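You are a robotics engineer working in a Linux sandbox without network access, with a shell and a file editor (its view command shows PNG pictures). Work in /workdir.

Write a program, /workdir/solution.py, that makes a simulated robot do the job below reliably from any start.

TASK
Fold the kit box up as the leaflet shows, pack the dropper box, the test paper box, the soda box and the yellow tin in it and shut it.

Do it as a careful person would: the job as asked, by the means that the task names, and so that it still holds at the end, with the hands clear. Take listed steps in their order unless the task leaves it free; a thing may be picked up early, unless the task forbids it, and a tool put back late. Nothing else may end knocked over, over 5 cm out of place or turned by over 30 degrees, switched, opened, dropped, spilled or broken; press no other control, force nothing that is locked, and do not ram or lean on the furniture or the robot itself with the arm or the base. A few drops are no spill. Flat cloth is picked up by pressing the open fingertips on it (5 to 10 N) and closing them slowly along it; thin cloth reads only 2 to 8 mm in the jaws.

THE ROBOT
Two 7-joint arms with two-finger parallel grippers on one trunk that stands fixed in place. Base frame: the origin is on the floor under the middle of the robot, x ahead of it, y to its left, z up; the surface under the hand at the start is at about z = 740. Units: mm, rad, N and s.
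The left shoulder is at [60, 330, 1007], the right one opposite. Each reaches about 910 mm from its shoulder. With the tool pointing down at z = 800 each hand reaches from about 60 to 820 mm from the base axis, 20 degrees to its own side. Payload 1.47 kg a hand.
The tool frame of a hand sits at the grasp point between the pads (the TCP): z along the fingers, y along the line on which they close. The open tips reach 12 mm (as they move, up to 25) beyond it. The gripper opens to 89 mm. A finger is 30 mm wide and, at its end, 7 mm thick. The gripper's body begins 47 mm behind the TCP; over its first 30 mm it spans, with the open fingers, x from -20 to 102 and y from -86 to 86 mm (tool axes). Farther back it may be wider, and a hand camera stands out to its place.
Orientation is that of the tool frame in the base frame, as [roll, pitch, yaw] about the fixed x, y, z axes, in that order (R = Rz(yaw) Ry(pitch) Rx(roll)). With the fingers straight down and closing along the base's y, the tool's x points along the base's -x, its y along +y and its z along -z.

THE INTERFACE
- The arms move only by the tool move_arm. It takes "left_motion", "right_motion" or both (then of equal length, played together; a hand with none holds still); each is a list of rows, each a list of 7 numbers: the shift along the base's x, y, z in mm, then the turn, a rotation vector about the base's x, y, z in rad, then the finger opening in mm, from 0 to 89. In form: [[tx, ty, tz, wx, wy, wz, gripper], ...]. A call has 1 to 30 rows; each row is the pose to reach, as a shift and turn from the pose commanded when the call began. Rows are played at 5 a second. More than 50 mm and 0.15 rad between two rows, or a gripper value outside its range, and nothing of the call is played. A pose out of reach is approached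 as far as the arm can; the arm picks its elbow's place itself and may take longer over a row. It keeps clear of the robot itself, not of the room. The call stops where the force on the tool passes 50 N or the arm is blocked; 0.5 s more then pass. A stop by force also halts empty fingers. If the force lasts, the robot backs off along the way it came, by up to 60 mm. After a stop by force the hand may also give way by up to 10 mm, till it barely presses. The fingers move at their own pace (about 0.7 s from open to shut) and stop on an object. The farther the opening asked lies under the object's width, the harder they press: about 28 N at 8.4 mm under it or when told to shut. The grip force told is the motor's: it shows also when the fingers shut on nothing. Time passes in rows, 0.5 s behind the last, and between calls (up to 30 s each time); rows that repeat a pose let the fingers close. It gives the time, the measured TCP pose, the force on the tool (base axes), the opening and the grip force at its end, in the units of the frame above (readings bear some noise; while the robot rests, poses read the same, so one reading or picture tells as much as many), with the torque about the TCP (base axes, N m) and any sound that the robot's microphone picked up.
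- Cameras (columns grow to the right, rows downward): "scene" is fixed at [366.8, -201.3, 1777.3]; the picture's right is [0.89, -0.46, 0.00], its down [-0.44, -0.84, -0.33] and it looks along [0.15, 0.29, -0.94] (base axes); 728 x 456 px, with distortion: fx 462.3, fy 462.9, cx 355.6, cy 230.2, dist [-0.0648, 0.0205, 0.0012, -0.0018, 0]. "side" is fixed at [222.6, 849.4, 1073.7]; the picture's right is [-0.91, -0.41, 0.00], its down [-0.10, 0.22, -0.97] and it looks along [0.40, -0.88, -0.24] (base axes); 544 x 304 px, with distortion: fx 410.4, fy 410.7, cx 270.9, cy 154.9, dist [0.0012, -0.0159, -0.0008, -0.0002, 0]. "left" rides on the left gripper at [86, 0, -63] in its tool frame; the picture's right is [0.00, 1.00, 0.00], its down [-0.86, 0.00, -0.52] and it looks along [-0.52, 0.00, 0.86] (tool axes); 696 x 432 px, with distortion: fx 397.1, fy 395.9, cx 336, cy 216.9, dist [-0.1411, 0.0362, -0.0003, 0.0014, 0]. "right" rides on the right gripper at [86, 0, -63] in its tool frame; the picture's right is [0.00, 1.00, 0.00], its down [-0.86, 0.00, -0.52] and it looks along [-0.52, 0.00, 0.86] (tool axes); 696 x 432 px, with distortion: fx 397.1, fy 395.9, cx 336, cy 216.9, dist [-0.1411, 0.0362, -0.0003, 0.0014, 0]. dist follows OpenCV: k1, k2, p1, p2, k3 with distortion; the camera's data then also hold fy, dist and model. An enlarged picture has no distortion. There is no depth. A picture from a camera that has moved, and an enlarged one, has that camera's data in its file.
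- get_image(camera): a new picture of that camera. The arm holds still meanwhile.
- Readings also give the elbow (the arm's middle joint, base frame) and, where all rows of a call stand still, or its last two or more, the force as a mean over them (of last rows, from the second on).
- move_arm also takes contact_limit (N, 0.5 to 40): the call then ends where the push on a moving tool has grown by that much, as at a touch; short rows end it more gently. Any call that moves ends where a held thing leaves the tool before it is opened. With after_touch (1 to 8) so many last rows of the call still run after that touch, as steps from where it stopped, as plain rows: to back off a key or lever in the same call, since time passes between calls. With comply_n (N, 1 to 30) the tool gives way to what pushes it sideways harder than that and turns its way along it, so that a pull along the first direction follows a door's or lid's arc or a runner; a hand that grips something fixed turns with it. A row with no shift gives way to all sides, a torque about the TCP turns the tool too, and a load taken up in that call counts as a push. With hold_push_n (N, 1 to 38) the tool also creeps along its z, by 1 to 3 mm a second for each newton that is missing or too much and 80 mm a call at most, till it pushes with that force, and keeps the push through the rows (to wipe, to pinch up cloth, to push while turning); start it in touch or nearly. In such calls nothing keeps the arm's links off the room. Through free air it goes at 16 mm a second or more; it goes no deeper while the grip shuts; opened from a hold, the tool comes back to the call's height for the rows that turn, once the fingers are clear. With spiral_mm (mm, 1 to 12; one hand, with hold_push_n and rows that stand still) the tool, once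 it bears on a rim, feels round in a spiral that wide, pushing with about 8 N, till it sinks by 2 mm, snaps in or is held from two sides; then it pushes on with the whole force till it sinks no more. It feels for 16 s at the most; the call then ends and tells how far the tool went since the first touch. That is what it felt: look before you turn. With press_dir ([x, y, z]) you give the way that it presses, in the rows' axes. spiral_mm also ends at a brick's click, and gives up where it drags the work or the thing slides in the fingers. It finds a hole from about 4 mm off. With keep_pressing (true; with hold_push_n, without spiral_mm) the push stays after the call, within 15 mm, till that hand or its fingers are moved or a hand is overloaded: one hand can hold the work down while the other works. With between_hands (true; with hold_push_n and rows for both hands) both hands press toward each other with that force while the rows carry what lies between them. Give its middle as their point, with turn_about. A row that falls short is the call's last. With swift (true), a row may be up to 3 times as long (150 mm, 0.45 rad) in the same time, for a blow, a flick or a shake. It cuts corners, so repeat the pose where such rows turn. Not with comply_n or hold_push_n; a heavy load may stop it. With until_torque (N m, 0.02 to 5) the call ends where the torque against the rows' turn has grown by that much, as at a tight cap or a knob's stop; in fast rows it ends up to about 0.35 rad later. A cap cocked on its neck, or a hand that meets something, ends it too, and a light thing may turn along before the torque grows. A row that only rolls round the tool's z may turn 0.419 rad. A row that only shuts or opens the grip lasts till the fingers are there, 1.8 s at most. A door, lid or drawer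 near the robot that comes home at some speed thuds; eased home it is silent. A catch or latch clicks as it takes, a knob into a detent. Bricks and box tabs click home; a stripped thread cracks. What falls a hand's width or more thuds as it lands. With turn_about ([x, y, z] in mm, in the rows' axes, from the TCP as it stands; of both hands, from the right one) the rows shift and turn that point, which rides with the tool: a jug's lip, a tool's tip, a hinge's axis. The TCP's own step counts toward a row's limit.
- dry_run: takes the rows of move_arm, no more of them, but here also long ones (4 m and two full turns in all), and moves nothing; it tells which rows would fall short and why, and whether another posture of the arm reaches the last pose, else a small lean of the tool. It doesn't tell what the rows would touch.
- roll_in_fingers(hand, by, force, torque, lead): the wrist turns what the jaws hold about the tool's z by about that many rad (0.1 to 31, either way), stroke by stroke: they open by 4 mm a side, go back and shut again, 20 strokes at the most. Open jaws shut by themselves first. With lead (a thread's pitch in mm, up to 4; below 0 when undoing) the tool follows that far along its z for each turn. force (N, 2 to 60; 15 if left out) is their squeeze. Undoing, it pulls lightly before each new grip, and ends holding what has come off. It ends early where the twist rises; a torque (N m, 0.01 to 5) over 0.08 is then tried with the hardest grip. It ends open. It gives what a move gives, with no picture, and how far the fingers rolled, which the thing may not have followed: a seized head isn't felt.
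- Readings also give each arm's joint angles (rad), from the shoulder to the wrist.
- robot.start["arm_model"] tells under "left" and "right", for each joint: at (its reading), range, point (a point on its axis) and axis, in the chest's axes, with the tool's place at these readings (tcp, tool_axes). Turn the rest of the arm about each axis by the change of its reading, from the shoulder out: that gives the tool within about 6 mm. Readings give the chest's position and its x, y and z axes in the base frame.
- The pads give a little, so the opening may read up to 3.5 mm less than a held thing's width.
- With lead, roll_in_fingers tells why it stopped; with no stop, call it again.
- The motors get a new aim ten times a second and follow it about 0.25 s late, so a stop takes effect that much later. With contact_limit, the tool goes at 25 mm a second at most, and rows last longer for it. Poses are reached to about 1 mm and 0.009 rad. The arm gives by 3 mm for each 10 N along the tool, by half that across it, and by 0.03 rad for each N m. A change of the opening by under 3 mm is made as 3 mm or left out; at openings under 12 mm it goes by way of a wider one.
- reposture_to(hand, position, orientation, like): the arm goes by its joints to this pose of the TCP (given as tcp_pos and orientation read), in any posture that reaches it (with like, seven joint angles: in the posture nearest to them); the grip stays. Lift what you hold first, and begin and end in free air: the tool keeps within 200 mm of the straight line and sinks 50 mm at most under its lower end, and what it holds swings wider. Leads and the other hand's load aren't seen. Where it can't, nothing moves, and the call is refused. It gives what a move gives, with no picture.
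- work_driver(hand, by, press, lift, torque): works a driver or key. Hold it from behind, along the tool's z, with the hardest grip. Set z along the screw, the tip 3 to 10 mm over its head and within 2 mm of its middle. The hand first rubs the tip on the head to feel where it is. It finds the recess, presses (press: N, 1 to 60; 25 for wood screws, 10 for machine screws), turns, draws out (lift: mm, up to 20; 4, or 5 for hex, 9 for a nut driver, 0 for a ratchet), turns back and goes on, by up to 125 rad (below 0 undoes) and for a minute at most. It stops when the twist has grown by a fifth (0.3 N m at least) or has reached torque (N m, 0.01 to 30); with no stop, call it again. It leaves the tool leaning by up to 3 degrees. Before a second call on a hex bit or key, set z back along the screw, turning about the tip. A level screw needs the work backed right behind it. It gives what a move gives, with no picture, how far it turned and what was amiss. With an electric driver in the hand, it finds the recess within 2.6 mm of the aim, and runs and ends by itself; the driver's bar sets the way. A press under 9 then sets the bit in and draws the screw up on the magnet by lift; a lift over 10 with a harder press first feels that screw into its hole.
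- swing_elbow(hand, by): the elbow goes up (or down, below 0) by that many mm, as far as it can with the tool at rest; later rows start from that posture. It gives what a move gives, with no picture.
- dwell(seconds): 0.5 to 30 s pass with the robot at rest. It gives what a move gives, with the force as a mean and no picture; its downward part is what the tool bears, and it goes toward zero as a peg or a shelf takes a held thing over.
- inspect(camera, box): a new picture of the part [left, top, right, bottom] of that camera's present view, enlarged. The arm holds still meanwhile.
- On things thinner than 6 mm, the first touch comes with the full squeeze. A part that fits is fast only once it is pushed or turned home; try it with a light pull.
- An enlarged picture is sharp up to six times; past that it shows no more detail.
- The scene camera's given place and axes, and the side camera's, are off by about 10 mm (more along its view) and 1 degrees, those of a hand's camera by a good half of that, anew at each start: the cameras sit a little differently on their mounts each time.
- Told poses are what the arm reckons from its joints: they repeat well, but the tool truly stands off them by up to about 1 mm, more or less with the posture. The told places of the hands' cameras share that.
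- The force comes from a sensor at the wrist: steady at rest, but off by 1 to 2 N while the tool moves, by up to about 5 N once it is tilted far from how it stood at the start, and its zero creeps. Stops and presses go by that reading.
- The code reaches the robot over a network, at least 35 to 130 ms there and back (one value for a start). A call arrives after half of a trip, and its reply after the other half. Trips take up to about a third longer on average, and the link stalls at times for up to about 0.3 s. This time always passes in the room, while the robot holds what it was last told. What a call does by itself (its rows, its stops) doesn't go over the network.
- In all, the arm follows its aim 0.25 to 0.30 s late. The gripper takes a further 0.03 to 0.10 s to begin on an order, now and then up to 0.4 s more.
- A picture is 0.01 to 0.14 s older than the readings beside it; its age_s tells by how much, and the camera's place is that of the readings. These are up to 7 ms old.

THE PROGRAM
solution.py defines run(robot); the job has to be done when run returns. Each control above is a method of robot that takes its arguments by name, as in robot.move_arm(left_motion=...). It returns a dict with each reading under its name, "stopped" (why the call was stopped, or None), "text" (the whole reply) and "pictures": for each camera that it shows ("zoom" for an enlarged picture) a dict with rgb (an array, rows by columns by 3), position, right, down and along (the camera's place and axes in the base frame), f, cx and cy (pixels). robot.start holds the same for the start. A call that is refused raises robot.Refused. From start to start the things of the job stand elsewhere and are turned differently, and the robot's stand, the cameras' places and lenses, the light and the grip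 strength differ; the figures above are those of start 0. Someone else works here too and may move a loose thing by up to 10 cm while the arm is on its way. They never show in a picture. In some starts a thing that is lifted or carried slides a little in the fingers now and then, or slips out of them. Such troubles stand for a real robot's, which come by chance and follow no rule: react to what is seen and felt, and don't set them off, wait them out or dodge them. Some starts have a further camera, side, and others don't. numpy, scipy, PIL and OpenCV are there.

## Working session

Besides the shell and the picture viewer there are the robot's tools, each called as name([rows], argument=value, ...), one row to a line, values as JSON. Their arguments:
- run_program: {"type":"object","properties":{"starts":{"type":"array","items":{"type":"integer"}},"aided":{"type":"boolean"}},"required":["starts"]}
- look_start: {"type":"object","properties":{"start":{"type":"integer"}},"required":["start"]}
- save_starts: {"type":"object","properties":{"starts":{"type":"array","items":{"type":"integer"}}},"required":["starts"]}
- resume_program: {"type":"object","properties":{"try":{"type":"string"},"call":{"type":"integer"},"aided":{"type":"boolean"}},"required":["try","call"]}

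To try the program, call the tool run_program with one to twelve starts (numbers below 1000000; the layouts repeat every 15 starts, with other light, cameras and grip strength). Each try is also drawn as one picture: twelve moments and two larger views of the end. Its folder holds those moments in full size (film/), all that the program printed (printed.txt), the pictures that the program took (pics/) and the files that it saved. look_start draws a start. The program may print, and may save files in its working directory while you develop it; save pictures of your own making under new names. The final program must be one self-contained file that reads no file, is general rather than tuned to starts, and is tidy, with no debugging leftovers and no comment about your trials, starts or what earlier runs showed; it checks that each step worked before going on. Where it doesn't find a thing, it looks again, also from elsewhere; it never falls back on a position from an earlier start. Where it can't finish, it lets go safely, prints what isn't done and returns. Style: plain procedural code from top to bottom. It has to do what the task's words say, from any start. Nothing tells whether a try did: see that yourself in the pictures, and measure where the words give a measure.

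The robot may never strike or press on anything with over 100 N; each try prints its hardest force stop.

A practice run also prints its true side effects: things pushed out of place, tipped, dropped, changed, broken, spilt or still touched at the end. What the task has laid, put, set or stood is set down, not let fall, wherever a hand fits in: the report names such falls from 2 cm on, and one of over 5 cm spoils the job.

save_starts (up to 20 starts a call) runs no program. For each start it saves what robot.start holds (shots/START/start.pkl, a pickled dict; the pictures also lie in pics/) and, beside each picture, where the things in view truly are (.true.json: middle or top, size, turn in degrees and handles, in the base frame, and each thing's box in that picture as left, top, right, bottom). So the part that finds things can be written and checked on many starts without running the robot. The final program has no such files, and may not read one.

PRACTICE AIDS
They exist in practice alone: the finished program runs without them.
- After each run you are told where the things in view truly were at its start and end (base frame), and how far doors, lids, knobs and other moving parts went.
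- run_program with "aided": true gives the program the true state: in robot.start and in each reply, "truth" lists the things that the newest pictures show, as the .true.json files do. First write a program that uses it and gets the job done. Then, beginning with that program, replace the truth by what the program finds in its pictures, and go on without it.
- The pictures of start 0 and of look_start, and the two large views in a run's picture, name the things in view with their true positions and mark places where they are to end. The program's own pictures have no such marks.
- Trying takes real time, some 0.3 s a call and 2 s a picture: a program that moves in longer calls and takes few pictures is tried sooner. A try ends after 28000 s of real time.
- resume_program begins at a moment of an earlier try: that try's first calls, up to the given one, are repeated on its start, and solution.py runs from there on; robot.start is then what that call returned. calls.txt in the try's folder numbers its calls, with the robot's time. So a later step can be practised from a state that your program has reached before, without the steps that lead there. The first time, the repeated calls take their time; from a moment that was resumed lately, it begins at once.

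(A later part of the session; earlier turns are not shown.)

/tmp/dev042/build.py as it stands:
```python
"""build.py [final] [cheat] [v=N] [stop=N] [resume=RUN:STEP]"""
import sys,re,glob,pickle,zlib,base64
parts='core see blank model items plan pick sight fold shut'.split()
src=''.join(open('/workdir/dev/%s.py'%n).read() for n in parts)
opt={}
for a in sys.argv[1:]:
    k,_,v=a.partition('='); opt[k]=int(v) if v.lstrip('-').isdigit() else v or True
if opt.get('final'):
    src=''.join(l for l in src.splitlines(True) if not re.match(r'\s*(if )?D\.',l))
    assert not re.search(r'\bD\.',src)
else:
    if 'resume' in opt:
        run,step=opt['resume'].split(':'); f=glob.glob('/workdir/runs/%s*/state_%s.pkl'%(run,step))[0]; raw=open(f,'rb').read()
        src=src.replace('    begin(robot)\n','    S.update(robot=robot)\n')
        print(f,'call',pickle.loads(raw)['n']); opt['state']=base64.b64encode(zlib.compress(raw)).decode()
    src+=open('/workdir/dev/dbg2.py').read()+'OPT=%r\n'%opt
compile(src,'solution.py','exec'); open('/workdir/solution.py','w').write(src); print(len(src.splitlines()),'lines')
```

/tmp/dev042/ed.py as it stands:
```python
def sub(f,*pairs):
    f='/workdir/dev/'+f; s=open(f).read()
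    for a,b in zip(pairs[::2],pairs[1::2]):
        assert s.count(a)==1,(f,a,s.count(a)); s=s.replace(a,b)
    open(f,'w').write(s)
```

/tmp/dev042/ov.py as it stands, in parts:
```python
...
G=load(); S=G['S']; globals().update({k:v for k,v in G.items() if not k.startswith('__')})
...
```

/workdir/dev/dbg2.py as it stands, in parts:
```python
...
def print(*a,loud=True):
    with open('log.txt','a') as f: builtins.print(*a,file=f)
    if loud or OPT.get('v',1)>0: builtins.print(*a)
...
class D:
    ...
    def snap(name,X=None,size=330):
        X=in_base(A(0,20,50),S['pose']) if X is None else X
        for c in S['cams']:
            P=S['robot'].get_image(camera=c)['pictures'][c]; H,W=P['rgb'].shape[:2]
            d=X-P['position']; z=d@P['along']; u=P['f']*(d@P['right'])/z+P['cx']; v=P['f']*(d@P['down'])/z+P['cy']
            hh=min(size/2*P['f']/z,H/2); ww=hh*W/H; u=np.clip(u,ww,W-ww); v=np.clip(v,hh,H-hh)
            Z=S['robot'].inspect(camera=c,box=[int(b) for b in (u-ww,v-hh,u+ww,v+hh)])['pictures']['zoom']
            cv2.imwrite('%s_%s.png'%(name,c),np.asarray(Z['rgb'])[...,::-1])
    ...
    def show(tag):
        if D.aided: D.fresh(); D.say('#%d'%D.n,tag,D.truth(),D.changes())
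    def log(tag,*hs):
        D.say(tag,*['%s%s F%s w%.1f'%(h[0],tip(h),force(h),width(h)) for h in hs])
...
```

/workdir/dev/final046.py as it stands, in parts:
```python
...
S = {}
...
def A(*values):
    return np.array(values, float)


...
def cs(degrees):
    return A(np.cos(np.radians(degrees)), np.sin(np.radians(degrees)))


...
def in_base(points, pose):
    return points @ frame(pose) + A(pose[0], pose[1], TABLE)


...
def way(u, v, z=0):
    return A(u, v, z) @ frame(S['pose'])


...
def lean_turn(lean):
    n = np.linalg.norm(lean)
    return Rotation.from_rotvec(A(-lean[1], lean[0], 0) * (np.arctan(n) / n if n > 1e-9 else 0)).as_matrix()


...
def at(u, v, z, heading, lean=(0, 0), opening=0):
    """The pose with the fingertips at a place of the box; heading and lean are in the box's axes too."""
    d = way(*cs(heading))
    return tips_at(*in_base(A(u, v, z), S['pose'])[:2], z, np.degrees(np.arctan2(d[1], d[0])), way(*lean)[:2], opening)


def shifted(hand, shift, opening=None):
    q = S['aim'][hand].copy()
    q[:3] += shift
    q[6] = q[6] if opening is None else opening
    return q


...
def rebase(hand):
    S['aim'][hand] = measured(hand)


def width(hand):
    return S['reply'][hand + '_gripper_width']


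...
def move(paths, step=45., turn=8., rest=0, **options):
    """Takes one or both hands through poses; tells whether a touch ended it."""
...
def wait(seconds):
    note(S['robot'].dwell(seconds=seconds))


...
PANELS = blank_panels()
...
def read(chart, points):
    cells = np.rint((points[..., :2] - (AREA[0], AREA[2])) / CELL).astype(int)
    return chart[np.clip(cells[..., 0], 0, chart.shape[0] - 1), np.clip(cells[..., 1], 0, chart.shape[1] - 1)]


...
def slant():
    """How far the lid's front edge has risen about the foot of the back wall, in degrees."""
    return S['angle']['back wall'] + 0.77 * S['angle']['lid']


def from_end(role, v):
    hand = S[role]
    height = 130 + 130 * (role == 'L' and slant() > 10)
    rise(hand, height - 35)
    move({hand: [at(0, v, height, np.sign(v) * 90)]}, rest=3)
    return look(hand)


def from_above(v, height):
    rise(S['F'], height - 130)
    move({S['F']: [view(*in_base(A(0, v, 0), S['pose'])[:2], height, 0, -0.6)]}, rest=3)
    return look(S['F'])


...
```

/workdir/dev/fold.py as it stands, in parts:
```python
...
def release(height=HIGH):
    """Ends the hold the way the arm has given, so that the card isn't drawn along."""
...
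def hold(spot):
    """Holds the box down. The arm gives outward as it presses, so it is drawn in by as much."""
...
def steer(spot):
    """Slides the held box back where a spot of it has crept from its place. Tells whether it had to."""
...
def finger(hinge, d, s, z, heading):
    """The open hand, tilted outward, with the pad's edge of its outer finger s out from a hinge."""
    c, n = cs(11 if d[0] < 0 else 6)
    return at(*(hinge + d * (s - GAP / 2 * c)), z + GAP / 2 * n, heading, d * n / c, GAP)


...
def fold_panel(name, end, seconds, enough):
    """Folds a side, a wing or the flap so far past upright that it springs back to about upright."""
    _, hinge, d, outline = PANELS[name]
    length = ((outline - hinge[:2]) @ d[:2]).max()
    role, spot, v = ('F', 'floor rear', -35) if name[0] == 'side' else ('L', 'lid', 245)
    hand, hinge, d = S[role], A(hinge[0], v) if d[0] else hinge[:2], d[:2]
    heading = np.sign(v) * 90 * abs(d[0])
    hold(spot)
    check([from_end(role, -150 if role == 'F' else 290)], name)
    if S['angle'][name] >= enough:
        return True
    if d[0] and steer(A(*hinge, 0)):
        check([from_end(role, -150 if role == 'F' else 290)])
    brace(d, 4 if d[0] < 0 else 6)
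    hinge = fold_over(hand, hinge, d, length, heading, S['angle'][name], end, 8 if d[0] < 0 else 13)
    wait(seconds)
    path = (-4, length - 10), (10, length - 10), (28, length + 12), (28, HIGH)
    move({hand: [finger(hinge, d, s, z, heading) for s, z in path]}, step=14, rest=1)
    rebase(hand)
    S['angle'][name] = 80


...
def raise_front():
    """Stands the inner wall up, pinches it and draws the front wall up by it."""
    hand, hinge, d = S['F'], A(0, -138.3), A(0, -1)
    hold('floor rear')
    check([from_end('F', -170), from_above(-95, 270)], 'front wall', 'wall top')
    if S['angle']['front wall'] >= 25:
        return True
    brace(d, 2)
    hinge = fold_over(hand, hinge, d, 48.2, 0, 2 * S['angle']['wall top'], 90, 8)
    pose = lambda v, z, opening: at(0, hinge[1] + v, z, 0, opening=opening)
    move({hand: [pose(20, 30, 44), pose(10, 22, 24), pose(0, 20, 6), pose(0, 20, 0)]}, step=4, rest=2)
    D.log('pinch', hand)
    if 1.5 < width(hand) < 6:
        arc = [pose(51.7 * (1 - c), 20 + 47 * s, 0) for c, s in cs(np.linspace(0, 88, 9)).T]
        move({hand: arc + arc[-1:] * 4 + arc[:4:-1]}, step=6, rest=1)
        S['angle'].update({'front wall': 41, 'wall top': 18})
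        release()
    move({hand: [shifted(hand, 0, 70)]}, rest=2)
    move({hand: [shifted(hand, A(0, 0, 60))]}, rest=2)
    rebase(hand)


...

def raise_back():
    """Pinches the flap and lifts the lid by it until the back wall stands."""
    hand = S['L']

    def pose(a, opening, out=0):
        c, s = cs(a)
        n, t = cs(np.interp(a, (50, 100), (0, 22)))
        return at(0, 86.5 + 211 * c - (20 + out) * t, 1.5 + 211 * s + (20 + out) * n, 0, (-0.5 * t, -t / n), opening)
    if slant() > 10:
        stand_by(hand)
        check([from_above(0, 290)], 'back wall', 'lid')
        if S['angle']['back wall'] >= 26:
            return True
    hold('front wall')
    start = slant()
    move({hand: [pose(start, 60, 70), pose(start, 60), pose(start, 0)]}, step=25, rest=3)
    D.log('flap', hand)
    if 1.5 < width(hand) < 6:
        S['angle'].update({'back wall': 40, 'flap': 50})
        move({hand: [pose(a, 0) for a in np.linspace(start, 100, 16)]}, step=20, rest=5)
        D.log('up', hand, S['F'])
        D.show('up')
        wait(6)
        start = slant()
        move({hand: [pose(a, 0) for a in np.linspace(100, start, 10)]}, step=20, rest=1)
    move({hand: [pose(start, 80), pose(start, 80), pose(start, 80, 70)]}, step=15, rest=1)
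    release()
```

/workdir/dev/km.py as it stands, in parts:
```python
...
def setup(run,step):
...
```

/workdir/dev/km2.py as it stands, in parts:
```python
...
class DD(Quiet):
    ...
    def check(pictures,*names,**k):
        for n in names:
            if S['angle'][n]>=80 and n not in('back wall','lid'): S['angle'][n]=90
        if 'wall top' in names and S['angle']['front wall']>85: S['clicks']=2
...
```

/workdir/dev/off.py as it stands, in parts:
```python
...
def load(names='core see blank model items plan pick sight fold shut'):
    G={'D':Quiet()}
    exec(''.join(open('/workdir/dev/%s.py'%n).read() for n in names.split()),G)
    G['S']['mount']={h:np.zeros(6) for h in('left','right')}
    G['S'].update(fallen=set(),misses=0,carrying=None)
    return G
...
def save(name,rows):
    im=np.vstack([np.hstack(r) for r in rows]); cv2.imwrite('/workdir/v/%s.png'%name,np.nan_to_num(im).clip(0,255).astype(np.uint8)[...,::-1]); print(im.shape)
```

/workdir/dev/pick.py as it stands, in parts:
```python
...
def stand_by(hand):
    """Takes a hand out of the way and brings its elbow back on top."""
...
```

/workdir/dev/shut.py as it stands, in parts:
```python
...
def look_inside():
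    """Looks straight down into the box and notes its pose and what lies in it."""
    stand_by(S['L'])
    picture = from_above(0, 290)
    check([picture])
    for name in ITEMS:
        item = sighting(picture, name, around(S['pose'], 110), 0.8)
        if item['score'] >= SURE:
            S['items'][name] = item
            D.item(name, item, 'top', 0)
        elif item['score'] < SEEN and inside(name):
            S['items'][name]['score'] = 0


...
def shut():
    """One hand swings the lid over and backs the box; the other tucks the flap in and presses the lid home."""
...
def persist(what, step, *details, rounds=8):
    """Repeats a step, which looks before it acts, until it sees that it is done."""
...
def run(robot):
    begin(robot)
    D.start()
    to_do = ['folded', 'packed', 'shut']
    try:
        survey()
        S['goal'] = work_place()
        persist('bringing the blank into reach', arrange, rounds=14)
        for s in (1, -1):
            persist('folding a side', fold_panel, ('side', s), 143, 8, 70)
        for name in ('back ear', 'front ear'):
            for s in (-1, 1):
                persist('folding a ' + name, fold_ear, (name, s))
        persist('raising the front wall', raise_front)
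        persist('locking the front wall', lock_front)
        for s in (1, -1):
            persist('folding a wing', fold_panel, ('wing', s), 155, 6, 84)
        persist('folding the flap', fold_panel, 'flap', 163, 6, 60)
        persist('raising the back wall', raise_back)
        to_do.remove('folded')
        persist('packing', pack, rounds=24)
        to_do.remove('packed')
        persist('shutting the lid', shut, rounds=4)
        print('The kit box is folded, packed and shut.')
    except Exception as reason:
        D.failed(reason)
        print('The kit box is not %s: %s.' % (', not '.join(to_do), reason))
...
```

View /workdir/runs/046_start76/film.png

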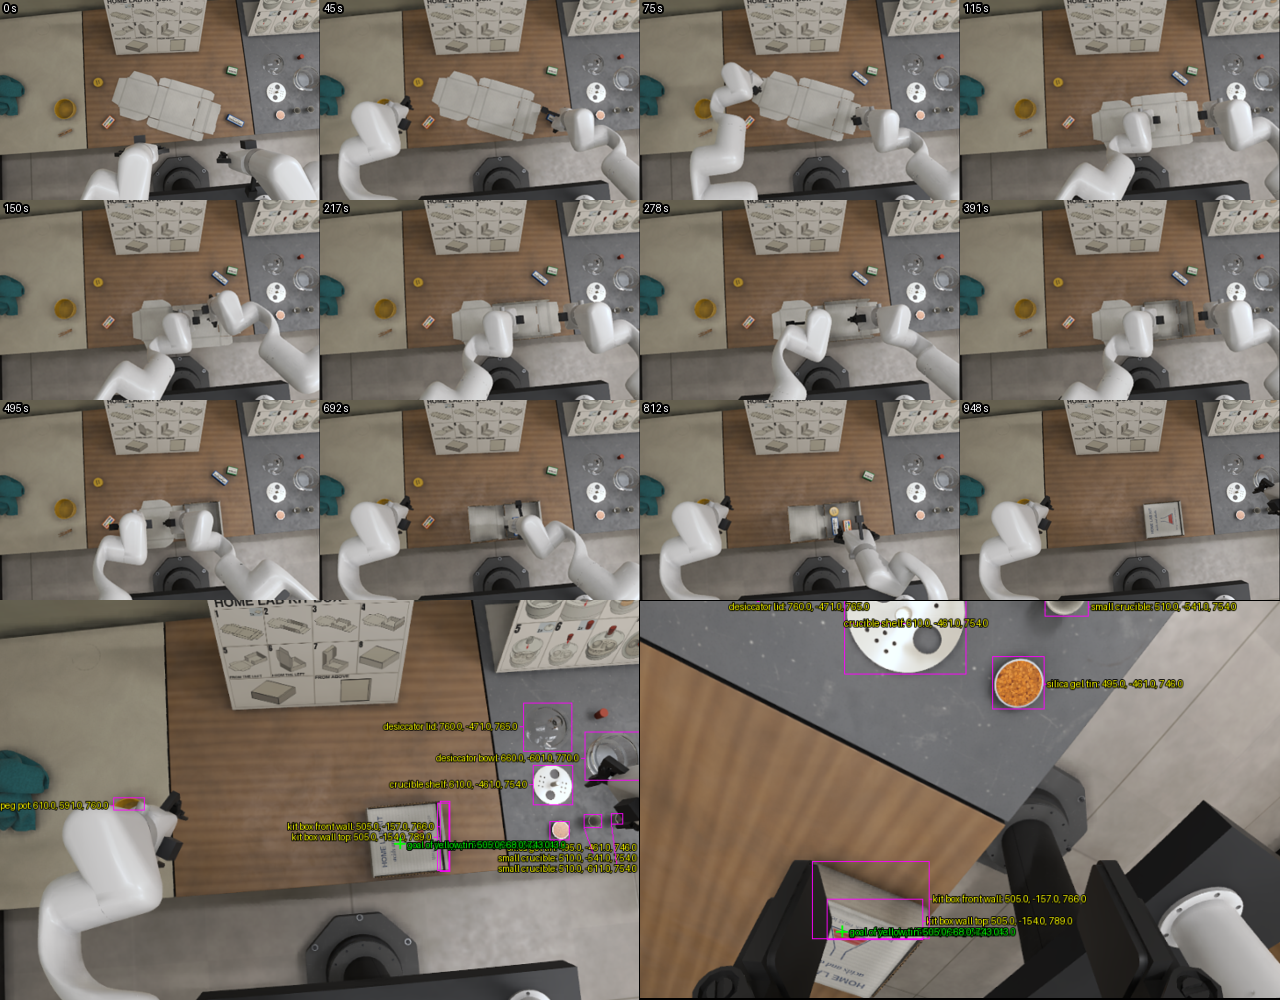

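```bash
cd /workdir; ls v pics | head -40; ls runs/046_start76 runs/046_start76/film; python3 - <<'E'
import json,glob
for f in sorted(glob.glob('/workdir/shots/0/pics/*.true.json'))[:4]:
    d=json.load(open(f))
    L=d if isinstance(d,list) else d.get('things',d)
    for t in L:
        if 'leaf' in str(t.get('name','')): print(f,t)
E
```

```text
pics:

v:
m.png
m2.png
out.png
rect.png
scenes0.png
scenes1.png
top.png
runs/046_start76:
calls.txt
film
film.png
pics
printed.txt
solution.py

runs/046_start76/film:
00_0s.png
01_45s.png
02_75s.png
03_115s.png
04_150s.png
05_217s.png
06_278s.png
07_391s.png
08_495s.png
09_692s.png
10_812s.png
11_948s.png
```

```bash
cd /workdir; ls runs | head -8; for d in runs/00[0-3]*; do echo $d; ls $d $d/pics | head -30; done 2>/dev/null | head -70
```

```text
002_start2
003_start4
004_start4
005_start4
006_start4
007_start4
008_start4
009_start4
runs/002_start2
runs/002_start2:
calls.txt
film
film.png
pics
printed.txt
solution.py

runs/002_start2/pics:
000_left.json
000_left.png
000_right.json
000_right.png
000_scene.json
000_scene.png
000_side.json
000_side.png
001_zoom.json
001_zoom.png
002_zoom.json
002_zoom.png
003_zoom.json
003_zoom.png
runs/003_start4
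runs/003_start4:
blank.json
blank.png
blank1.json
blank1.png
blank2.json
blank2.png
calls.txt
film
film.png
g_0.json
g_0.png
g_0s.json
g_0s.png
g_0z.json
g_0z.png
g_45.json
g_45.png
g_89.json
g_89.png
g_side.json
g_side.png
pics
printed.txt
solution.py

runs/003_start4/pics:
000_left.json
000_left.png
000_right.json
```

```bash
cd /workdir; python3 - <<'E'
from PIL import Image
ims=[Image.open('runs/002_start2/pics/00%d_zoom.png'%k) for k in (1,2,3)]
print([i.size for i in ims])
W=max(i.size[0] for i in ims); H=max(i.size[1] for i in ims)
o=Image.new('RGB',(2*W,2*H))
for k,i in enumerate(ims): o.paste(i,((k%2)*W,(k//2)*H))
o.save('v/out.png')
E
```

```text
[(728, 453), (728, 453), (728, 453)]
```

View /workdir/v/out.png

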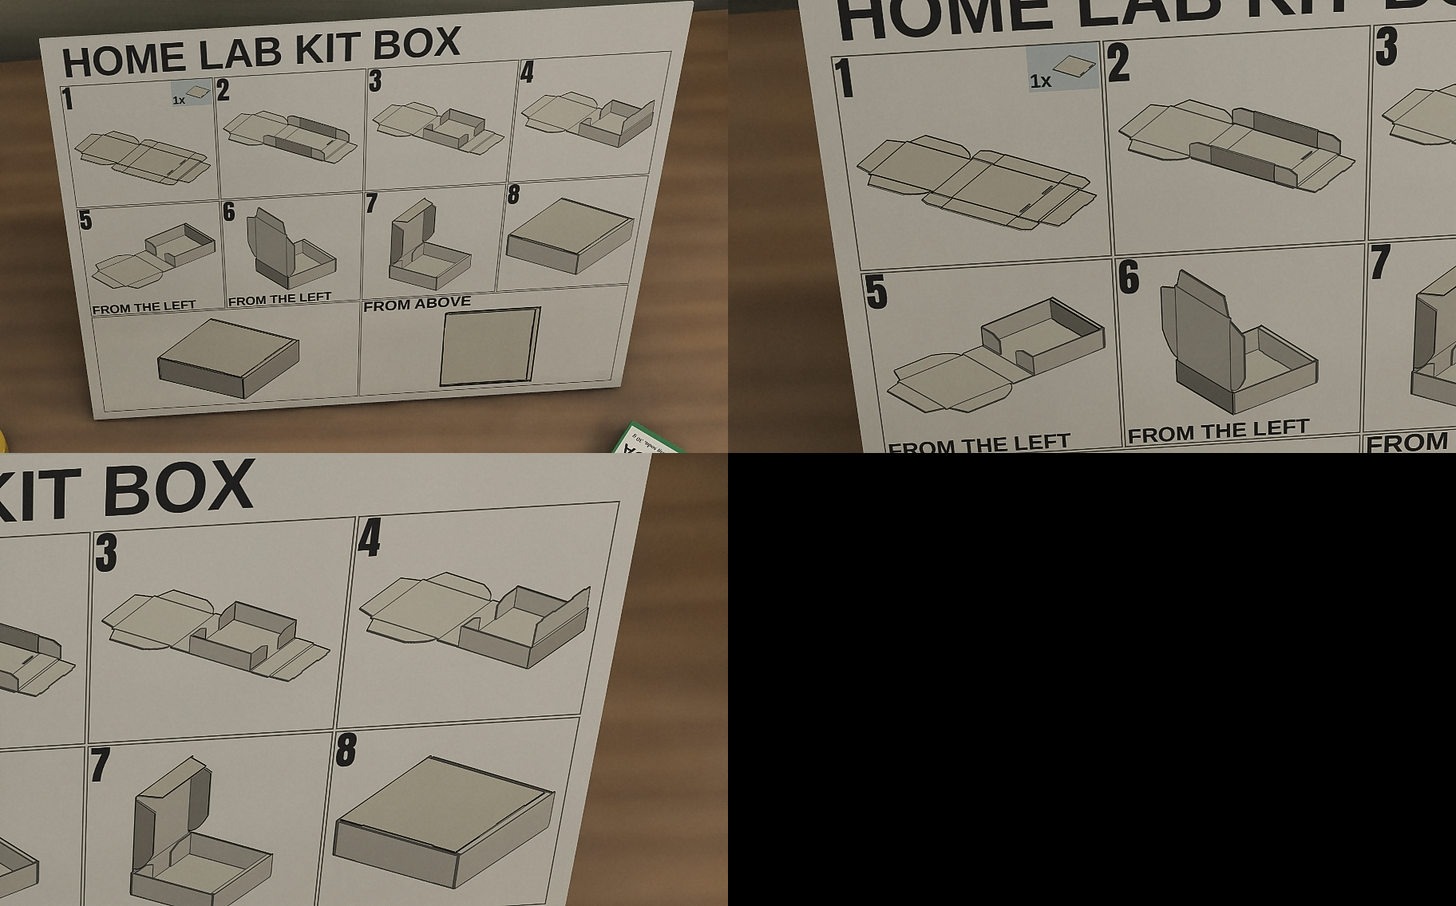

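```bash
cd /workdir
cd dev; mkdir -p bak046; cp core.py see.py blank.py model.py items.py plan.py pick.py sight.py fold.py shut.py dbg2.py bak046/; cat km.py km2.py; cat ov2.py; sed -n '/== 9/,/== 15/p' ../runs/045_start62/log.txt | cut -c1-170
```

```text
"""kinematic mock of the packing step"""
from ov import *
import kin
class Refused(Exception): pass
class R:
    Refused=Refused
    def __init__(s):
        s.r=dict(S['reply']); s.q={h:np.array(s.r[h+'_joint angles']) for h in SIDE}; s.cmd={h:(S['aim'][h][:3].copy(),axes(S['aim'][h])) for h in SIDE}; s.top={h:0 for h in SIDE}; s.stalls=0; s.resets=0
    def tell(s,h,g=None):
        p,Rm,_,_=kin.fk(h,s.q[h]); s.r[h+'_tcp_pos']=p; s.r[h+'_orientation']=Rotation.from_matrix(Rm).as_euler('xyz'); s.r[h+'_joint angles']=s.q[h].copy(); s.r[h+'_wrist_force']=np.zeros(3)
        if g is not None: s.r[h+'_gripper_width']=g if not S.get('hold_w') else max(g,S['hold_w'])
    def move_arm(s,**k):
        s.r=dict(s.r,stopped=None,text='')
        for h in SIDE:
            if h+'_motion' in k:
                m=np.array(k[h+'_motion']); assert len(m)<=30 and np.isfinite(m).all()
                d=np.diff(np.vstack([np.zeros(7),m]),axis=0); rr=Rotation.from_rotvec(np.vstack([np.zeros(3),m[:,3:6]])); tn=(rr[1:]*rr[:-1].inv()).magnitude().max()
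                s.turn=max(getattr(s,'turn',0),tn,np.linalg.norm(d[:,3:6],axis=1).max()*0)
                if np.linalg.norm(d[:,:3],axis=1).max()>50.001 or tn>0.15: print('REFUSED',d[:,:3].max(),tn); raise Refused('row')
                p0,R0=s.cmd[h]
                for row in m:
                    p,Rm=p0+row[:3],Rotation.from_rotvec(row[3:6]).as_matrix()@R0
                    s.q[h],e,er=kin.ik(h,s.q[h],p,Rm,it=25); s.cmd[h]=(p,Rm); s.top[h]=max(s.top[h],s.q[h][0]); s.low=np.minimum(getattr(s,'low',9),np.minimum(kin.AM[h]['range'][:,1]-s.q[h],s.q[h]-kin.AM[h]['range'][:,0]))
                    if e>3 or er>0.03:
                        s.cmd[h]=kin.fk(h,s.q[h])[:2]; s.stalls+=1; print('   stall',S.get('what'),h,round(e),p.round(),s.q[h].round(1)); break
                s.tell(h,m[-1,6])
        return s.r
    def reposture_to(s,hand,position,orientation,like):
        Rm=Rotation.from_euler('xyz',orientation).as_matrix(); q,e,er=kin.ik(hand,like,np.array(position),Rm,it=100); assert e<2
        s.q[hand]=q; s.cmd[hand]=(np.array(position),Rm); s.r=dict(s.r,stopped=None,text=''); s.tell(hand); s.resets+=1; return s.r
    def dwell(s,**k): return s.r
    def get_image(s,camera): return {'pictures':{camera:dict(rgb=np.zeros((8,8,3)))}}
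def setup(run,step):
    st=pickle.load(open('/workdir/runs/%s/state_%d.pkl'%(run,step),'rb')); S.update(st); S.setdefault('fallen',set()); S.setdefault('misses',0); S.setdefault('lost',False); S['locked']=step>10
    S['robot']=R(); G['check']=lambda *a,**k:None
    def sight(picture,name,area,cell):
        i=dict(S['items'][name],score=0.95); S['hold_w']=0
        return i if area[0]<i['xy'][0]<area[1] and area[2]<i['xy'][1]<area[3] else {'score':0}
    G['sighting']=sight
    if 'take0' not in G: G['take0']=G['take']
    def take(name):
        S['hold_w']=S['items'][name]['size'][1]; return G['take0'](name)
    G['take']=take
J=lambda: ' '.join('%s%s'%(h[0],S['robot'].q[h][:3].round(1)) for h in SIDE)
if __name__=='__main__':
    for run in sys.argv[1:]:
        setup(run,15); print(run,J())
        try: G['persist']('packing',G['pack'],rounds=6)
        except Exception as e: print('  ',repr(e))
        print('   end',J(),'top',{h:round(v,1) for h,v in S['robot'].top.items()},'stalls',S['robot'].stalls,'resets',S['robot'].resets)
        try: st=pickle.load(open('/workdir/runs/%s/state_16.pkl'%run,'rb')); print('   real',*['%s%s'%(h[0],np.round(st['reply'][h+'_joint angles'][:3],1)) for h in SIDE])
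        except: pass
"""kinematic mock of the whole job: km2.py [STAND x] [WOUND] runs..."""
from km import *
import km
class DD(Quiet):
    n=0
    def skip(s,what,details): S['what']=what; return what=='survey'
G['D']=DD()
def whole(run,quiet=False):
    setup(run,2); S.update(locked=False,fallen={},swung=False); rb=S['robot']; S['hold_w']=0
    def check(pictures,*names,**k):
        for n in names:
            if S['angle'][n]>=80 and n not in('back wall','lid'): S['angle'][n]=90
        if 'wall top' in names and S['angle']['front wall']>85: S['clicks']=2
    G['check']=check; G['take_stock']=lambda:G['overview'](*VIEWS[0]); G['survey']=lambda:None; G['begin']=lambda r:None
    def feel(hand,depth,limit=2.5): G['move']({hand:[shifted(hand,A(0,0,-0.6*depth))]},step=3); return True
    G['feel_down']=feel
    if 'drag0' not in G: G['drag0']=G['drag']; G['width0']=G['width']; G['lid0']=G['lid_angle']
    def drag(goal): G['drag0'](goal); S['pose']=goal+(3,0,0)
    G['drag']=drag
    G['width']=lambda h: max(G['width0'](h),3) if not S['carrying'] else S['carrying']['width']
    G['likeness']=lambda p,b: 0.9*(b==92)
    if 'put0' not in G: G['put0']=G['put']
    def put(*a): G['put0'](*a); S['hold_w']=0
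    G['put']=put
    out=[]; G['print']=lambda *a: out.append(a)
    G['run'](rb)
    print(run,'goal',S['goal'].round(),'top',{h:round(float(v),1) for h,v in rb.top.items()},'margins',rb.low.round(1),'stalls',rb.stalls,'resets',rb.resets,'turn %.3f'%rb.turn,out[:3] if len(out)>1 or 'Not' in out[0][0] else '',flush=True)
if __name__=='__main__':
    G['TWISTED']=float(sys.argv[2])
    for run in sys.argv[3:]: whole(run)
from ov import *
def draw(P,pose,ang,k=1.4,col=(0,255,0)):
    im=cv2.resize(np.asarray(P['rgb']),None,fx=k,fy=k,interpolation=cv2.INTER_CUBIC)
    pts,_=G['contour'](in_box(camera(P)[0],pose),ang,PANELS)
    for x,y in (project(P,in_base(pts,pose))+0.5)*k-0.5:
        if 0<=x<im.shape[1] and 0<=y<im.shape[0]: cv2.circle(im,(int(round(x)),int(round(y))),1,col,-1)
    return im
def merge(a):
    a=dict(a)
    if 'wall top' in a and 'inner wall' in a: a['wall top']=(a['wall top']+a['inner wall'])/2
    else: a.pop('wall top',0)
    a.pop('inner wall',0); return a
if __name__=='__main__':
    ims=[]
    for a in sys.argv[1:]:
        run,n=a.split(':'); d=[d for d in looks(run) if abs(d['n']-int(n))<2][0]; P=use(d); ang={**d['guess'],**merge(d['angles'])}
        print(a,d['pose']-d['true'],{n:round(v) for n,v in ang.items()})
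        for p in [P]+d.get('more',[]): ims.append(draw(p,d['true'],ang))
    if len(ims)%2: ims.append(ims[-1]*0)
    save('out',[ims[i:i+2] for i in range(0,len(ims),2)])
== 9 #164 t=331 raising the front wall
   #171 [455.7  26.6 181.5] sc1039 7s front w=-1 wall to=3 | err [0.6 0.9 0.2] 
   braced r[ 0.5 36.5  9.3] F[ 0.1  1.3 26.2] w0.0
   lift 0.8 [46.9  0.8] [41.9 26.1] [35.  37.7] [-0.7 -9.3  3. ]
   further l[  -0.6 -130.8   49.6] F[-3.5 -8.7  9.2] w54.0
   #182 lifted [454.8  25.2 181.3] wall to=20
   over l[   0.2 -113.1   42.9] F[-0.2 -3.8  1. ] w52.5
   pinch l[   0.4 -134.9   19.8] F[0.  2.  0.3] w2.7
   #188 SHORT right 16.31 [-0.2  0.6  0.4] [ 0.9  0.3 -0.3  2.2  1.1  0.6  1.2]
   #195 [455.3  26.6 181.5] sc401 4s | err [-0.1  1.6 -0.1] front w=42 wall to=33 inner w=2
   hold floor rear r[-0.2 35.5  9.1] F[-0.1 -2.2 25.6] w0.0
   #206 [456.3  26.  181.7] sc866 11s front w=44 wall to=18 | err [0.7 1.2 0.1] 
== 10 #206 t=409 locking the front wall
   #213 [456.3  26.  181.7] sc916 9s front w=44 wall to=18 | err [ 0.7  1.4 -0. ] 
   #217 rolled [455.6  24.6 181.7] front w=86 wall to=75 inner w=12 side+=85 front e+=103 side-=85 front e-=98
   #220 backed [455.6  24.6 181.7] wall to=84 inner w=10 side+=88 front e+=99 side-=88 front e-=94
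   #221 stopped: stopped in row 4 (left hand): the held thing left the tool; the commanded pose is now the  l[ -0.8 -70.1  41.8] F[ 1.2 -0.5  3.4] r[-1.1 35.3  9.1] F[-0.
   down l[ -0.1 -73.7  18.4] F[0.1 1.2 2.8] w37.2
   #224 down [455.6  24.6 181.7] front w=90 wall to=97 inner w=49 side+=90 front e+=90 side-=90 front e-=90
   closing l[ -0.2 -76.7  15.2] F[-0.5  1.3  6.5] w30.4
   #227 closing [455.6  24.6 181.7] inner w=58
   closing l[ -0.4 -78.7  15.3] F[1.6 2.9 1.6] w22.5
   #230 closing [455.6  24.6 181.7] wall to=84 inner w=80
   closing l[ -0.3 -79.4  15.8] F[ 1.8  5.1 -0.9] w15.1
   #233 closing [455.6  24.6 181.7] wall to=74 inner w=96
   closing l[ -0.3 -81.7  16.2] F[0.9 4.4 2.6] w10.5
   #236 closing [455.6  24.6 181.7] wall to=70 inner w=109
   seat l[ -0.6 -82.   15.7] F[-2.6 -1.1 12.9] w9.2
   #239 heard: click, click
   top l[  0.2 -77.   54.3] F[-1.2 -1.6  4.5] w0.0
   #247 [455.7  24.4 181.6] sc855 9s front w=90 wall to=77 | err [ 0.1  0.  -0.1] wall to=81 inner w=97
== 11 #247 t=479 folding a wing ('wing', 1)
   #248 SHORT right 16.8 [-0.5  0.2  0.4] [ 0.8  0.3 -0.3  2.2  1.   0.6  1.2]
   #253 [455.1  22.8 181.6] sc716 2s | err [ 0.5 -0.7 -0.1] 
   hold lid l[ -0.  175.    9.5] F[-1.1  0.6 25.8] w0.0
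   #261 [455.1  22.2 181.6] sc660 2s wing+=0 | err [-0.2 -1.1  0. ] 
   braced l[  0.1 174.4   9.5] F[-4.9 -0.9 27.8] w0.0
   lift 0.6 [36.4  1.6] [28.4 22. ] [19.9 31. ] [9.5 3.1 4.9]
   further r[ 59.  247.5  40.3] F[ 7.7  3.9 10.5] w54.0
   #272 lifted [457.4  22.6 180.4] wing+=34
   over r[ 23.2 245.   17.3] F[ 0.2 -0.4  5. ] w52.5
   #281 [457.1  21.6 180.4] sc580 1s wing+=91 | err [-0.5 -1.   0.1] wing+=91
== 12 #281 t=544 folding a wing ('wing', -1)
   #285 [457.1  22.  180.4] sc603 1s wing-=-2 | err [-0.6 -0.6  0.1] 
   braced l[  0.9 174.7   9.8] F[ 2.7  2.2 26.6] w0.0
   lift -2.5 [37.5 -4.4] [32.1 14.8] [24.7 23.9] [-8.6  1.9  0.7]
   further r[-62.  245.6  35.1] F[-6.4  0.3  2.7] w53.1
   #296 lifted [455.8  23.4 181.3] wing-=33
   over r[-24.8 244.3  20.4] F[-4.  -1.1  3.7] w52.7
   #305 [455.3  22.6 181.4] sc566 1s wing-=91 | err [-0.5 -0.8  0.1] wing-=89
== 13 #305 t=585 folding the flap
   #309 [454.5  22.6 181.5] sc591 2s flap=-2 | err [-1.3 -0.9  0.3] 
   braced l[  0.7 175.    9.6] F[-2.  -7.3 27.8] w0.0
   lift 0.5 [37.5  0.1] [30.7 21.6] [23.6 30.1] [-2.5 10.4  6.4]
   further r[  0.6 281.6  40.4] F[-7.   8.8 14.3] w53.5
   #320 lifted [455.7  23.2 181.4] flap=34
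   over r[  0.4 244.1  13.8] F[-0.9  1.5  2.7] w52.1
   #329 [454.5  22.6 181.5] sc733 3s flap=99 | err [-1.2 -0.4  0.1] flap=96
== 14 #329 t=629 raising the back wall
   #330 SHORT left 18.43 [-0.1 -0.6  0.7] [0.8 0.6 0.1 1.9 0.7 0.4 1.8]
   #335 [454.7  23.2 181.3] sc789 1s | err [-0.5 -0.2  0. ] 
   hold front wall l[  0.3 -78.7  52.8] F[ 2.2  2.3 20.8] w0.0
   flap r[ -0.1 296.8  20.6] F[-1.4 -1.   0.3] w3.1
   up r[ -0.9  42.4 227.4] F[-2.3  1.2  0.9] w3.1 l[ -0.5 -78.3  51.7] F[ 0.9  1.9 22.1] w0.0
   #344 up [454.4  24.  180.9] wall to=90 inner w=88 back wa=90 lid=11 flap=9
   #348 SHORT left 14.16 [-0.3 -0.6  0.8] [ 0.3  0.1  0.   2.4  1.   0.7 -0.5]
   #356 [453.7  24.2 181.3] sc761 2s back wa=39 lid=0 | err [-0.1 -1.  -0.1] back wa=38 lid=0
== 15 #356 t=685 packing
```

```bash
cd /workdir/dev
python3 - <<'E'
from ed import sub
src=open('fold.py').read()
i=src.index('def raise_back():')
src=src[:i]+'''def pinched(hand):
    return 1.5 < width(hand) < 6


def on_flap(a, f, opening, out=0, aside=0):
    """The pose that pinches the flap, with the lid slanting by a and the flap folded by f."""
    along = cs(a + f)
    v, z = A(86.5, 1.5) + 211 * cs(a) + (16 + out) * along + aside * cs(a + f - 90)
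    return at(0, v, z, 0, (-0.15 * (a > 70), along[0] / along[1]), opening)


def raise_back():
    """Pinches the flap and lifts the lid by it until the back wall stands. The flap is straightened on the way."""
    hand = S['L']
    pose = lambda a, *rest: on_flap(a, np.interp(a, (0, 50, 100), (55, 5, -5)), *rest)
    if slant() > 10:
        stand_by(hand)
        check([from_above(0, 290)], 'back wall', 'lid')
        if S['angle']['back wall'] >= 26:
            return True
    hold('front wall')
    start = slant()
    move({hand: [pose(start, 30, 90, 15), pose(start, 30, 30, 15)]}, step=25, rest=1)
    move({hand: [pose(start, *p) for p in ((30, 12, 15), (16, 4, 8), (6, 0, 2), (0, 0, 0))]}, step=3, rest=3)
    D.log('flap', hand); D.show('pinched'); D.snap('flap', in_base(A(0, 300, 20), S['pose']), 200)
    if pinched(hand):
        S['angle'].update({'back wall': 40, 'flap': 16})
        move({hand: [pose(a, 0) for a in np.linspace(start, 100, 16)]}, step=20, rest=5)
        D.log('up', hand, S['F'])
        D.show('up')
        wait(6)
        start = slant()
        move({hand: [pose(a, 0) for a in np.linspace(100, start, 10)]}, step=20, rest=1)
    move({hand: [pose(start, 30, 12), pose(start, 30, 12), pose(start, 30, 80)]}, step=15, rest=1)
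    release()


def on_wing(s, f, opening, out=0):
    """The pose that pinches a wing of the raised lid by its upper corner, with the wing folded by f."""
    along, outward = A(0, *cs(slant())), A(s * cs(f)[0], *cs(slant() + 90) * cs(f)[1])
    c, n = cs(22)
    axis, camera_side = c * along + n * outward, s * (c * outward - n * along)
    lean = axis[:2] / axis[2]
    x = camera_side @ lean_turn(lean)
    place = A(77 * s, 86.5, 1.5) + 169 * along + 38 * outward + out * axis
    return at(*place, np.degrees(np.arctan2(x[1], x[0])), lean, opening)


def fold_wing(s):
    """Pinches a wing and rolls it so far past square that it springs back to about square."""
    hand = S['L']
    hold('front wall')
    check([from_end('L', 270)], ('wing', s))
    start = max(S['angle']['wing', s], 10)
    if start >= 85:
        return True
    move({hand: [on_wing(s, start, 50, 110), on_wing(s, start, 50, 40)]}, step=30, rest=1)
    move({hand: [on_wing(s, start, 50), on_wing(s, start, 0)]}, step=10, rest=4)
    D.log('wing', hand); D.show('pinched'); D.snap('wing%d' % D.n, in_base(A(60 * s, 220, 110), S['pose']), 220)
    if pinched(hand):
        S['angle']['wing', s] = 88
        move({hand: [on_wing(s, f, 0) for f in np.linspace(start, 148, 20)]}, turn=5, rest=3)
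        D.log('rolled', hand, S['F']); D.show('rolled')
        wait(15)
        start = 90
        move({hand: [on_wing(s, f, 0) for f in np.linspace(148, start, 8)]}, turn=6, rest=1)
    move({hand: [on_wing(s, start, 30)] * 4 + [on_wing(s, start, 30, 90)]}, step=15, rest=1)


def fold_flap():
    """Pinches the flap and folds it in, but leaves it springy enough to hold the lid shut."""
    hand = S['L']
    hold('front wall')
    check([from_end('L', 270)], 'flap')
    a, f = slant(), S['angle']['flap']
    if f >= 48:
        return True
    move({hand: [on_flap(a, f, 60, 80), on_flap(a, f, 60), on_flap(a, f, 0)]}, step=20, rest=4)
    D.log('flap', hand); D.show('pinched')
    if pinched(hand):
        S['angle']['flap'] = 58
        move({hand: [on_flap(*p, 0) for p in np.linspace((a, f), (a - 8, 102), 10)]}, turn=5, rest=3)
        D.log('folded', hand, S['F']); D.show('folded')
        wait(6)
        f = S['angle']['flap']
        move({hand: [on_flap(*p, 0) for p in np.linspace((a - 8, 102), (a, f), 6)]}, turn=6, rest=1)
    move({hand: [on_flap(a, f, 50)] * 4 + [on_flap(a, f, 50, 70)]}, step=15, rest=1)
'''
open('fold.py','w').write(src)
sub('fold.py',
'''    """Folds a side, a wing or the flap so far past upright that it springs back to about upright."""
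    _, hinge, d, outline = PANELS[name]
    length = ((outline - hinge[:2]) @ d[:2]).max()
    role, spot, v = ('F', 'floor rear', -35) if name[0] == 'side' else ('L', 'lid', 245)
    hand, hinge, d = S[role], A(hinge[0], v) if d[0] else hinge[:2], d[:2]
    heading = np.sign(v) * 90 * abs(d[0])
    hold(spot)
    check([from_end(role, -150 if role == 'F' else 290)], name)
    if S['angle'][name] >= enough:
        return True
    if d[0] and steer(A(*hinge, 0)):
        check([from_end(role, -150 if role == 'F' else 290)])
''','''    """Folds a side or the flap up from the table, so far that it springs back to the angle that is wanted."""
    _, hinge, d, outline = PANELS[name]
    length = ((outline - hinge[:2]) @ d[:2]).max()
    role, spot, post, v, heading = ('L', 'lid', 290, hinge[1], 0) if name == 'flap' else ('F', 'floor rear', -150, -35, -90)
    hand, hinge, d = S[role], A(hinge[0], v), d[:2]
    hold(spot)
    check([from_end(role, post)], name)
    if S['angle'][name] >= enough:
        return True
    if d[0] and steer(A(*hinge, 0)):
        check([from_end(role, post)])
''',
'''    move({hand: [finger(hinge, d, s, z, heading) for s, z in path]}, step=14, rest=1)
    rebase(hand)
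    S['angle'][name] = 80
''','''    move({hand: [finger(hinge, d, s, z, heading) for s, z in path if s > length * cs(end)[0]]}, step=14, rest=1)
    rebase(hand)
    S['angle'][name] = 0.55 * end
''',
"    if 1.5 < width(hand) < 6:\n        arc","    if pinched(hand):\n        arc")
sub('shut.py','''        for s in (1, -1):
            persist('folding a wing', fold_panel, ('wing', s), 155, 6, 84)
        persist('folding the flap', fold_panel, 'flap', 163, 6, 60)
        persist('raising the back wall', raise_back)
''','''        persist('turning up the flap as a handle', fold_panel, 'flap', 58, 0.5, 22)
        persist('raising the back wall', raise_back)
        for s in (1, -1):
            persist('folding a wing', fold_wing, s)
        persist('folding the flap', fold_flap)
''',
'''    """Looks straight down into the box and notes its pose and what lies in it."""
''','''    """Looks straight down into the box and notes its pose and what lies in it."""
    release()
''')
E
python3 build.py aided v=0; cat ov.py | head -30; cat > km4.py <<'E'
"""kinematic mock of the lid steps over the range of box places"""
from km2 import *
def lid(run,x,y,verbose=False):
    setup(run,11); rb=S['robot']; S['hold_w']=0; S.update(fallen={},swung=False,nudges={})
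    S['pose']=A(x,y*S['mirror'],S['pose'][2]); S['goal']=S['pose'].copy(); S['holding']=None
    def feel(hand,depth,limit=2.5): G['move']({hand:[shifted(hand,A(0,0,-0.6*depth))]},step=3); return True
    G['feel_down']=feel
    if 'width0' not in G: G['width0']=G['width']
    G['width']=lambda h: max(G['width0'](h),3)
    G['print']=lambda *a: print(*a)
    out=[]
    for what,f,a in (('handle',G['fold_panel'],('flap',58,0.5,22)),('back',G['raise_back'],()),('far',G['fold_wing'],(1,)),('near',G['fold_wing'],(-1,)),('flap',G['fold_flap'],())):
        rb.low=np.full(7,9.)
        try: G['persist'](what,f,*a,rounds=3)
        except Exception as e: print(repr(e))
        out.append('%s:%s'%(what,' '.join('j%d=%.2f'%(k+1,m) for k,m in enumerate(rb.low) if m<0.35)))
    print(run,x,y,'stalls',rb.stalls,'resets',rb.resets,'turn %.3f'%rb.turn,out,flush=True)
if __name__=='__main__':
    for run in sys.argv[1:]:
        for x,y in ((455,-9),(455,-137),(505,-73),(550,-9),(550,-120),(595,-50),(595,-90)): lid(run,x,y)
E
timeout 550 python3 -u km4.py 045_start61 045_start62 2>&1 | tail -60
```

```text
1761 lines
from lk import *
G=load(); S=G['S']; globals().update({k:v for k,v in G.items() if not k.startswith('__')})
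def placed0(name,angles):
    parent,hinge,d,_=PANELS[name]
    if parent is None: return np.eye(3),np.zeros(3)
    R,t=placed0(parent,angles)
    turn=Rotation.from_rotvec(np.cross(d,(0,0,1))*np.radians(angles[name])).as_matrix()
    return R@turn,R@(hinge-turn@hinge)+t
def use(d):
    S.update(mount=d['mount'],white=d['white'],mirror=d['mirror'],pose=d['pose'].copy(),angle=dict(d['guess']),holding=d['holding'],locked=d.get('locked',d['guess']['front wall']>85 and 'front' not in d['what']))
    return soft(d['picture'])
def overlay(P,pose,ang,k=2,gain=1):
    im=cv2.resize(np.clip(np.asarray(P['rgb'],float)*gain,0,255).astype(np.uint8),None,fx=k,fy=k,interpolation=cv2.INTER_CUBIC)
    for n in PANELS:
        R,t=placed0(n,ang)
        pts,_=rim(PANELS[n][3],5)
        for z,c in((0,(255,0,0)),(3,(0,255,0))):
            px=project(P,in_base(lifted(pts,z)@R.T+t,pose))
            for x,y in (px+0.5)*k-0.5:
                if 0<=x<im.shape[1] and 0<=y<im.shape[0]: cv2.circle(im,(int(round(x)),int(round(y))),1,c,-1) if k>1.5 else im.__setitem__((min(int(round(y)),im.shape[0]-1),min(int(round(x)),im.shape[1]-1)),c)
    return im
if __name__=='__main__':
    L=looks(sys.argv[1]); ims=[]
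    for k in sys.argv[3:]:
        d=L[int(k)]; P=use(d); ang={**d['guess'],**d['angles']}
        print(k,d['what'],d['role'],{n:round(a) for n,a in d['angles'].items()})
        ims.append(overlay(P,d['true'],ang,k=float(sys.argv[2])))
    if len(ims)%2: ims.append(ims[-1]*0)
    save('out',[ims[i:i+2] for i in range(0,len(ims),2)])
   stall far right 4 [ 655. -210.  986.] [-0.   1.3  0.7  0.  -0.   2.1 -0.5]
far: the arm falls short of its aim
   stall far right 4 [ 653. -213.  989.] [-0.   1.3  0.7  0.  -0.   2.1 -0.4]
far: the arm falls short of its aim
Unfinished('far did not work')
   stall near right 4 [ 651. -216.  993.] [-0.   1.3  0.7  0.  -0.1  2.1 -0.3]
near: the arm falls short of its aim
   stall near right 5 [ 649. -219.  996.] [-0.   1.3  0.7  0.  -0.1  2.2 -0.1]
near: the arm falls short of its aim
   stall near right 5 [ 647. -222.  999.] [-0.   1.2  0.6  0.  -0.1  2.2 -0. ]
near: the arm falls short of its aim
Unfinished('near did not work')
   stall flap right 5 [ 645. -225. 1002.] [-0.   1.2  0.6  0.  -0.1  2.2  0.1]
flap: the arm falls short of its aim
   stall flap right 6 [ 643. -228. 1006.] [-0.   1.2  0.6  0.  -0.1  2.2  0.2]
flap: the arm falls short of its aim
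   stall flap right 6 [ 640. -231. 1009.] [ 0.   1.2  0.6  0.  -0.1  2.2  0.4]
flap: the arm falls short of its aim
Unfinished('flap did not work')
045_start62 550 -9 stalls 11 resets 0 turn 0.144 ['handle:', 'back:', 'far:j4=0.03', 'near:j4=0.07', 'flap:j4=0.07']
   stall far right 3 [ 683. -169.  961.] [-0.1  1.2  0.4  0.4  0.3  1.9  0.3]
far: the arm falls short of its aim
   stall far right 17 [ 693. -171.  956.] [-0.1  1.3  0.8  0.3  0.   1.9  0.2]
   stall far right 5 [670. -91. 887.] [ 0.2  1.5  0.7 -0.  -0.1  1.9 -0.6]
   stall far right 6 [671. -90. 889.] [ 0.2  1.5  0.7 -0.  -0.1  1.9 -0.6]
far: the arm falls short of its aim
   stall far right 3 [ 653. -100.  989.] [ 0.2  1.3  0.7 -0.  -0.1  2.  -0.3]
far: the arm falls short of its aim
Unfinished('far did not work')
   stall near right 4 [ 651. -102.  992.] [ 0.2  1.3  0.7 -0.  -0.1  2.  -0.2]
near: the arm falls short of its aim
   stall near right 4 [ 648. -105.  995.] [ 0.2  1.3  0.7 -0.  -0.1  2.1 -0. ]
near: the arm falls short of its aim
   stall near right 4 [ 645. -107.  998.] [ 0.2  1.3  0.7 -0.  -0.1  2.1  0.1]
near: the arm falls short of its aim
Unfinished('near did not work')
   stall flap right 4 [ 643. -110. 1001.] [ 0.2  1.3  0.7 -0.  -0.1  2.1  0.2]
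flap: the arm falls short of its aim
   stall flap right 5 [ 640. -112. 1004.] [ 0.2  1.2  0.6 -0.  -0.2  2.1  0.4]
flap: the arm falls short of its aim
   stall flap right 5 [ 637. -115. 1008.] [ 0.2  1.2  0.6 -0.  -0.2  2.1  0.5]
flap: the arm falls short of its aim
Unfinished('flap did not work')
045_start62 550 -120 stalls 11 resets 0 turn 0.144 ['handle:', 'back:', 'far:j4=0.01', 'near:j4=0.03', 'flap:j4=0.03']
   stall far right 3 [ 690. -233.  980.] [-0.1  1.1  0.3  0.4  0.3  1.9  0.6]
far: the arm falls short of its aim
   stall far right 3 [ 690. -234.  980.] [-0.1  1.1  0.4  0.4  0.2  1.9  0.7]
far: the arm falls short of its aim
   stall far right 3 [ 690. -234.  980.] [-0.1  1.1  0.5  0.4  0.1  1.9  0.7]
far: the arm falls short of its aim
Unfinished('far did not work')
045_start62 595 -50 stalls 3 resets 0 turn 0.144 ['handle:', 'back:', 'far:', 'near:', 'flap:']
   stall far right 17 [ 699. -195.  975.] [-0.1  1.2  0.5  0.3  0.1  1.9  0.6]
far: the arm falls short of its aim
   stall far right 17 [ 699. -195.  975.] [-0.1  1.2  0.6  0.3 -0.   1.9  0.7]
far: the arm falls short of its aim
   stall far right 17 [ 699. -195.  975.] [-0.1  1.2  0.7  0.3 -0.   1.9  0.7]
far: the arm falls short of its aim
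Unfinished('far did not work')
045_start62 595 -90 stalls 3 resets 0 turn 0.144 ['handle:', 'back:', 'far:j4=0.32', 'near:', 'flap:']
```

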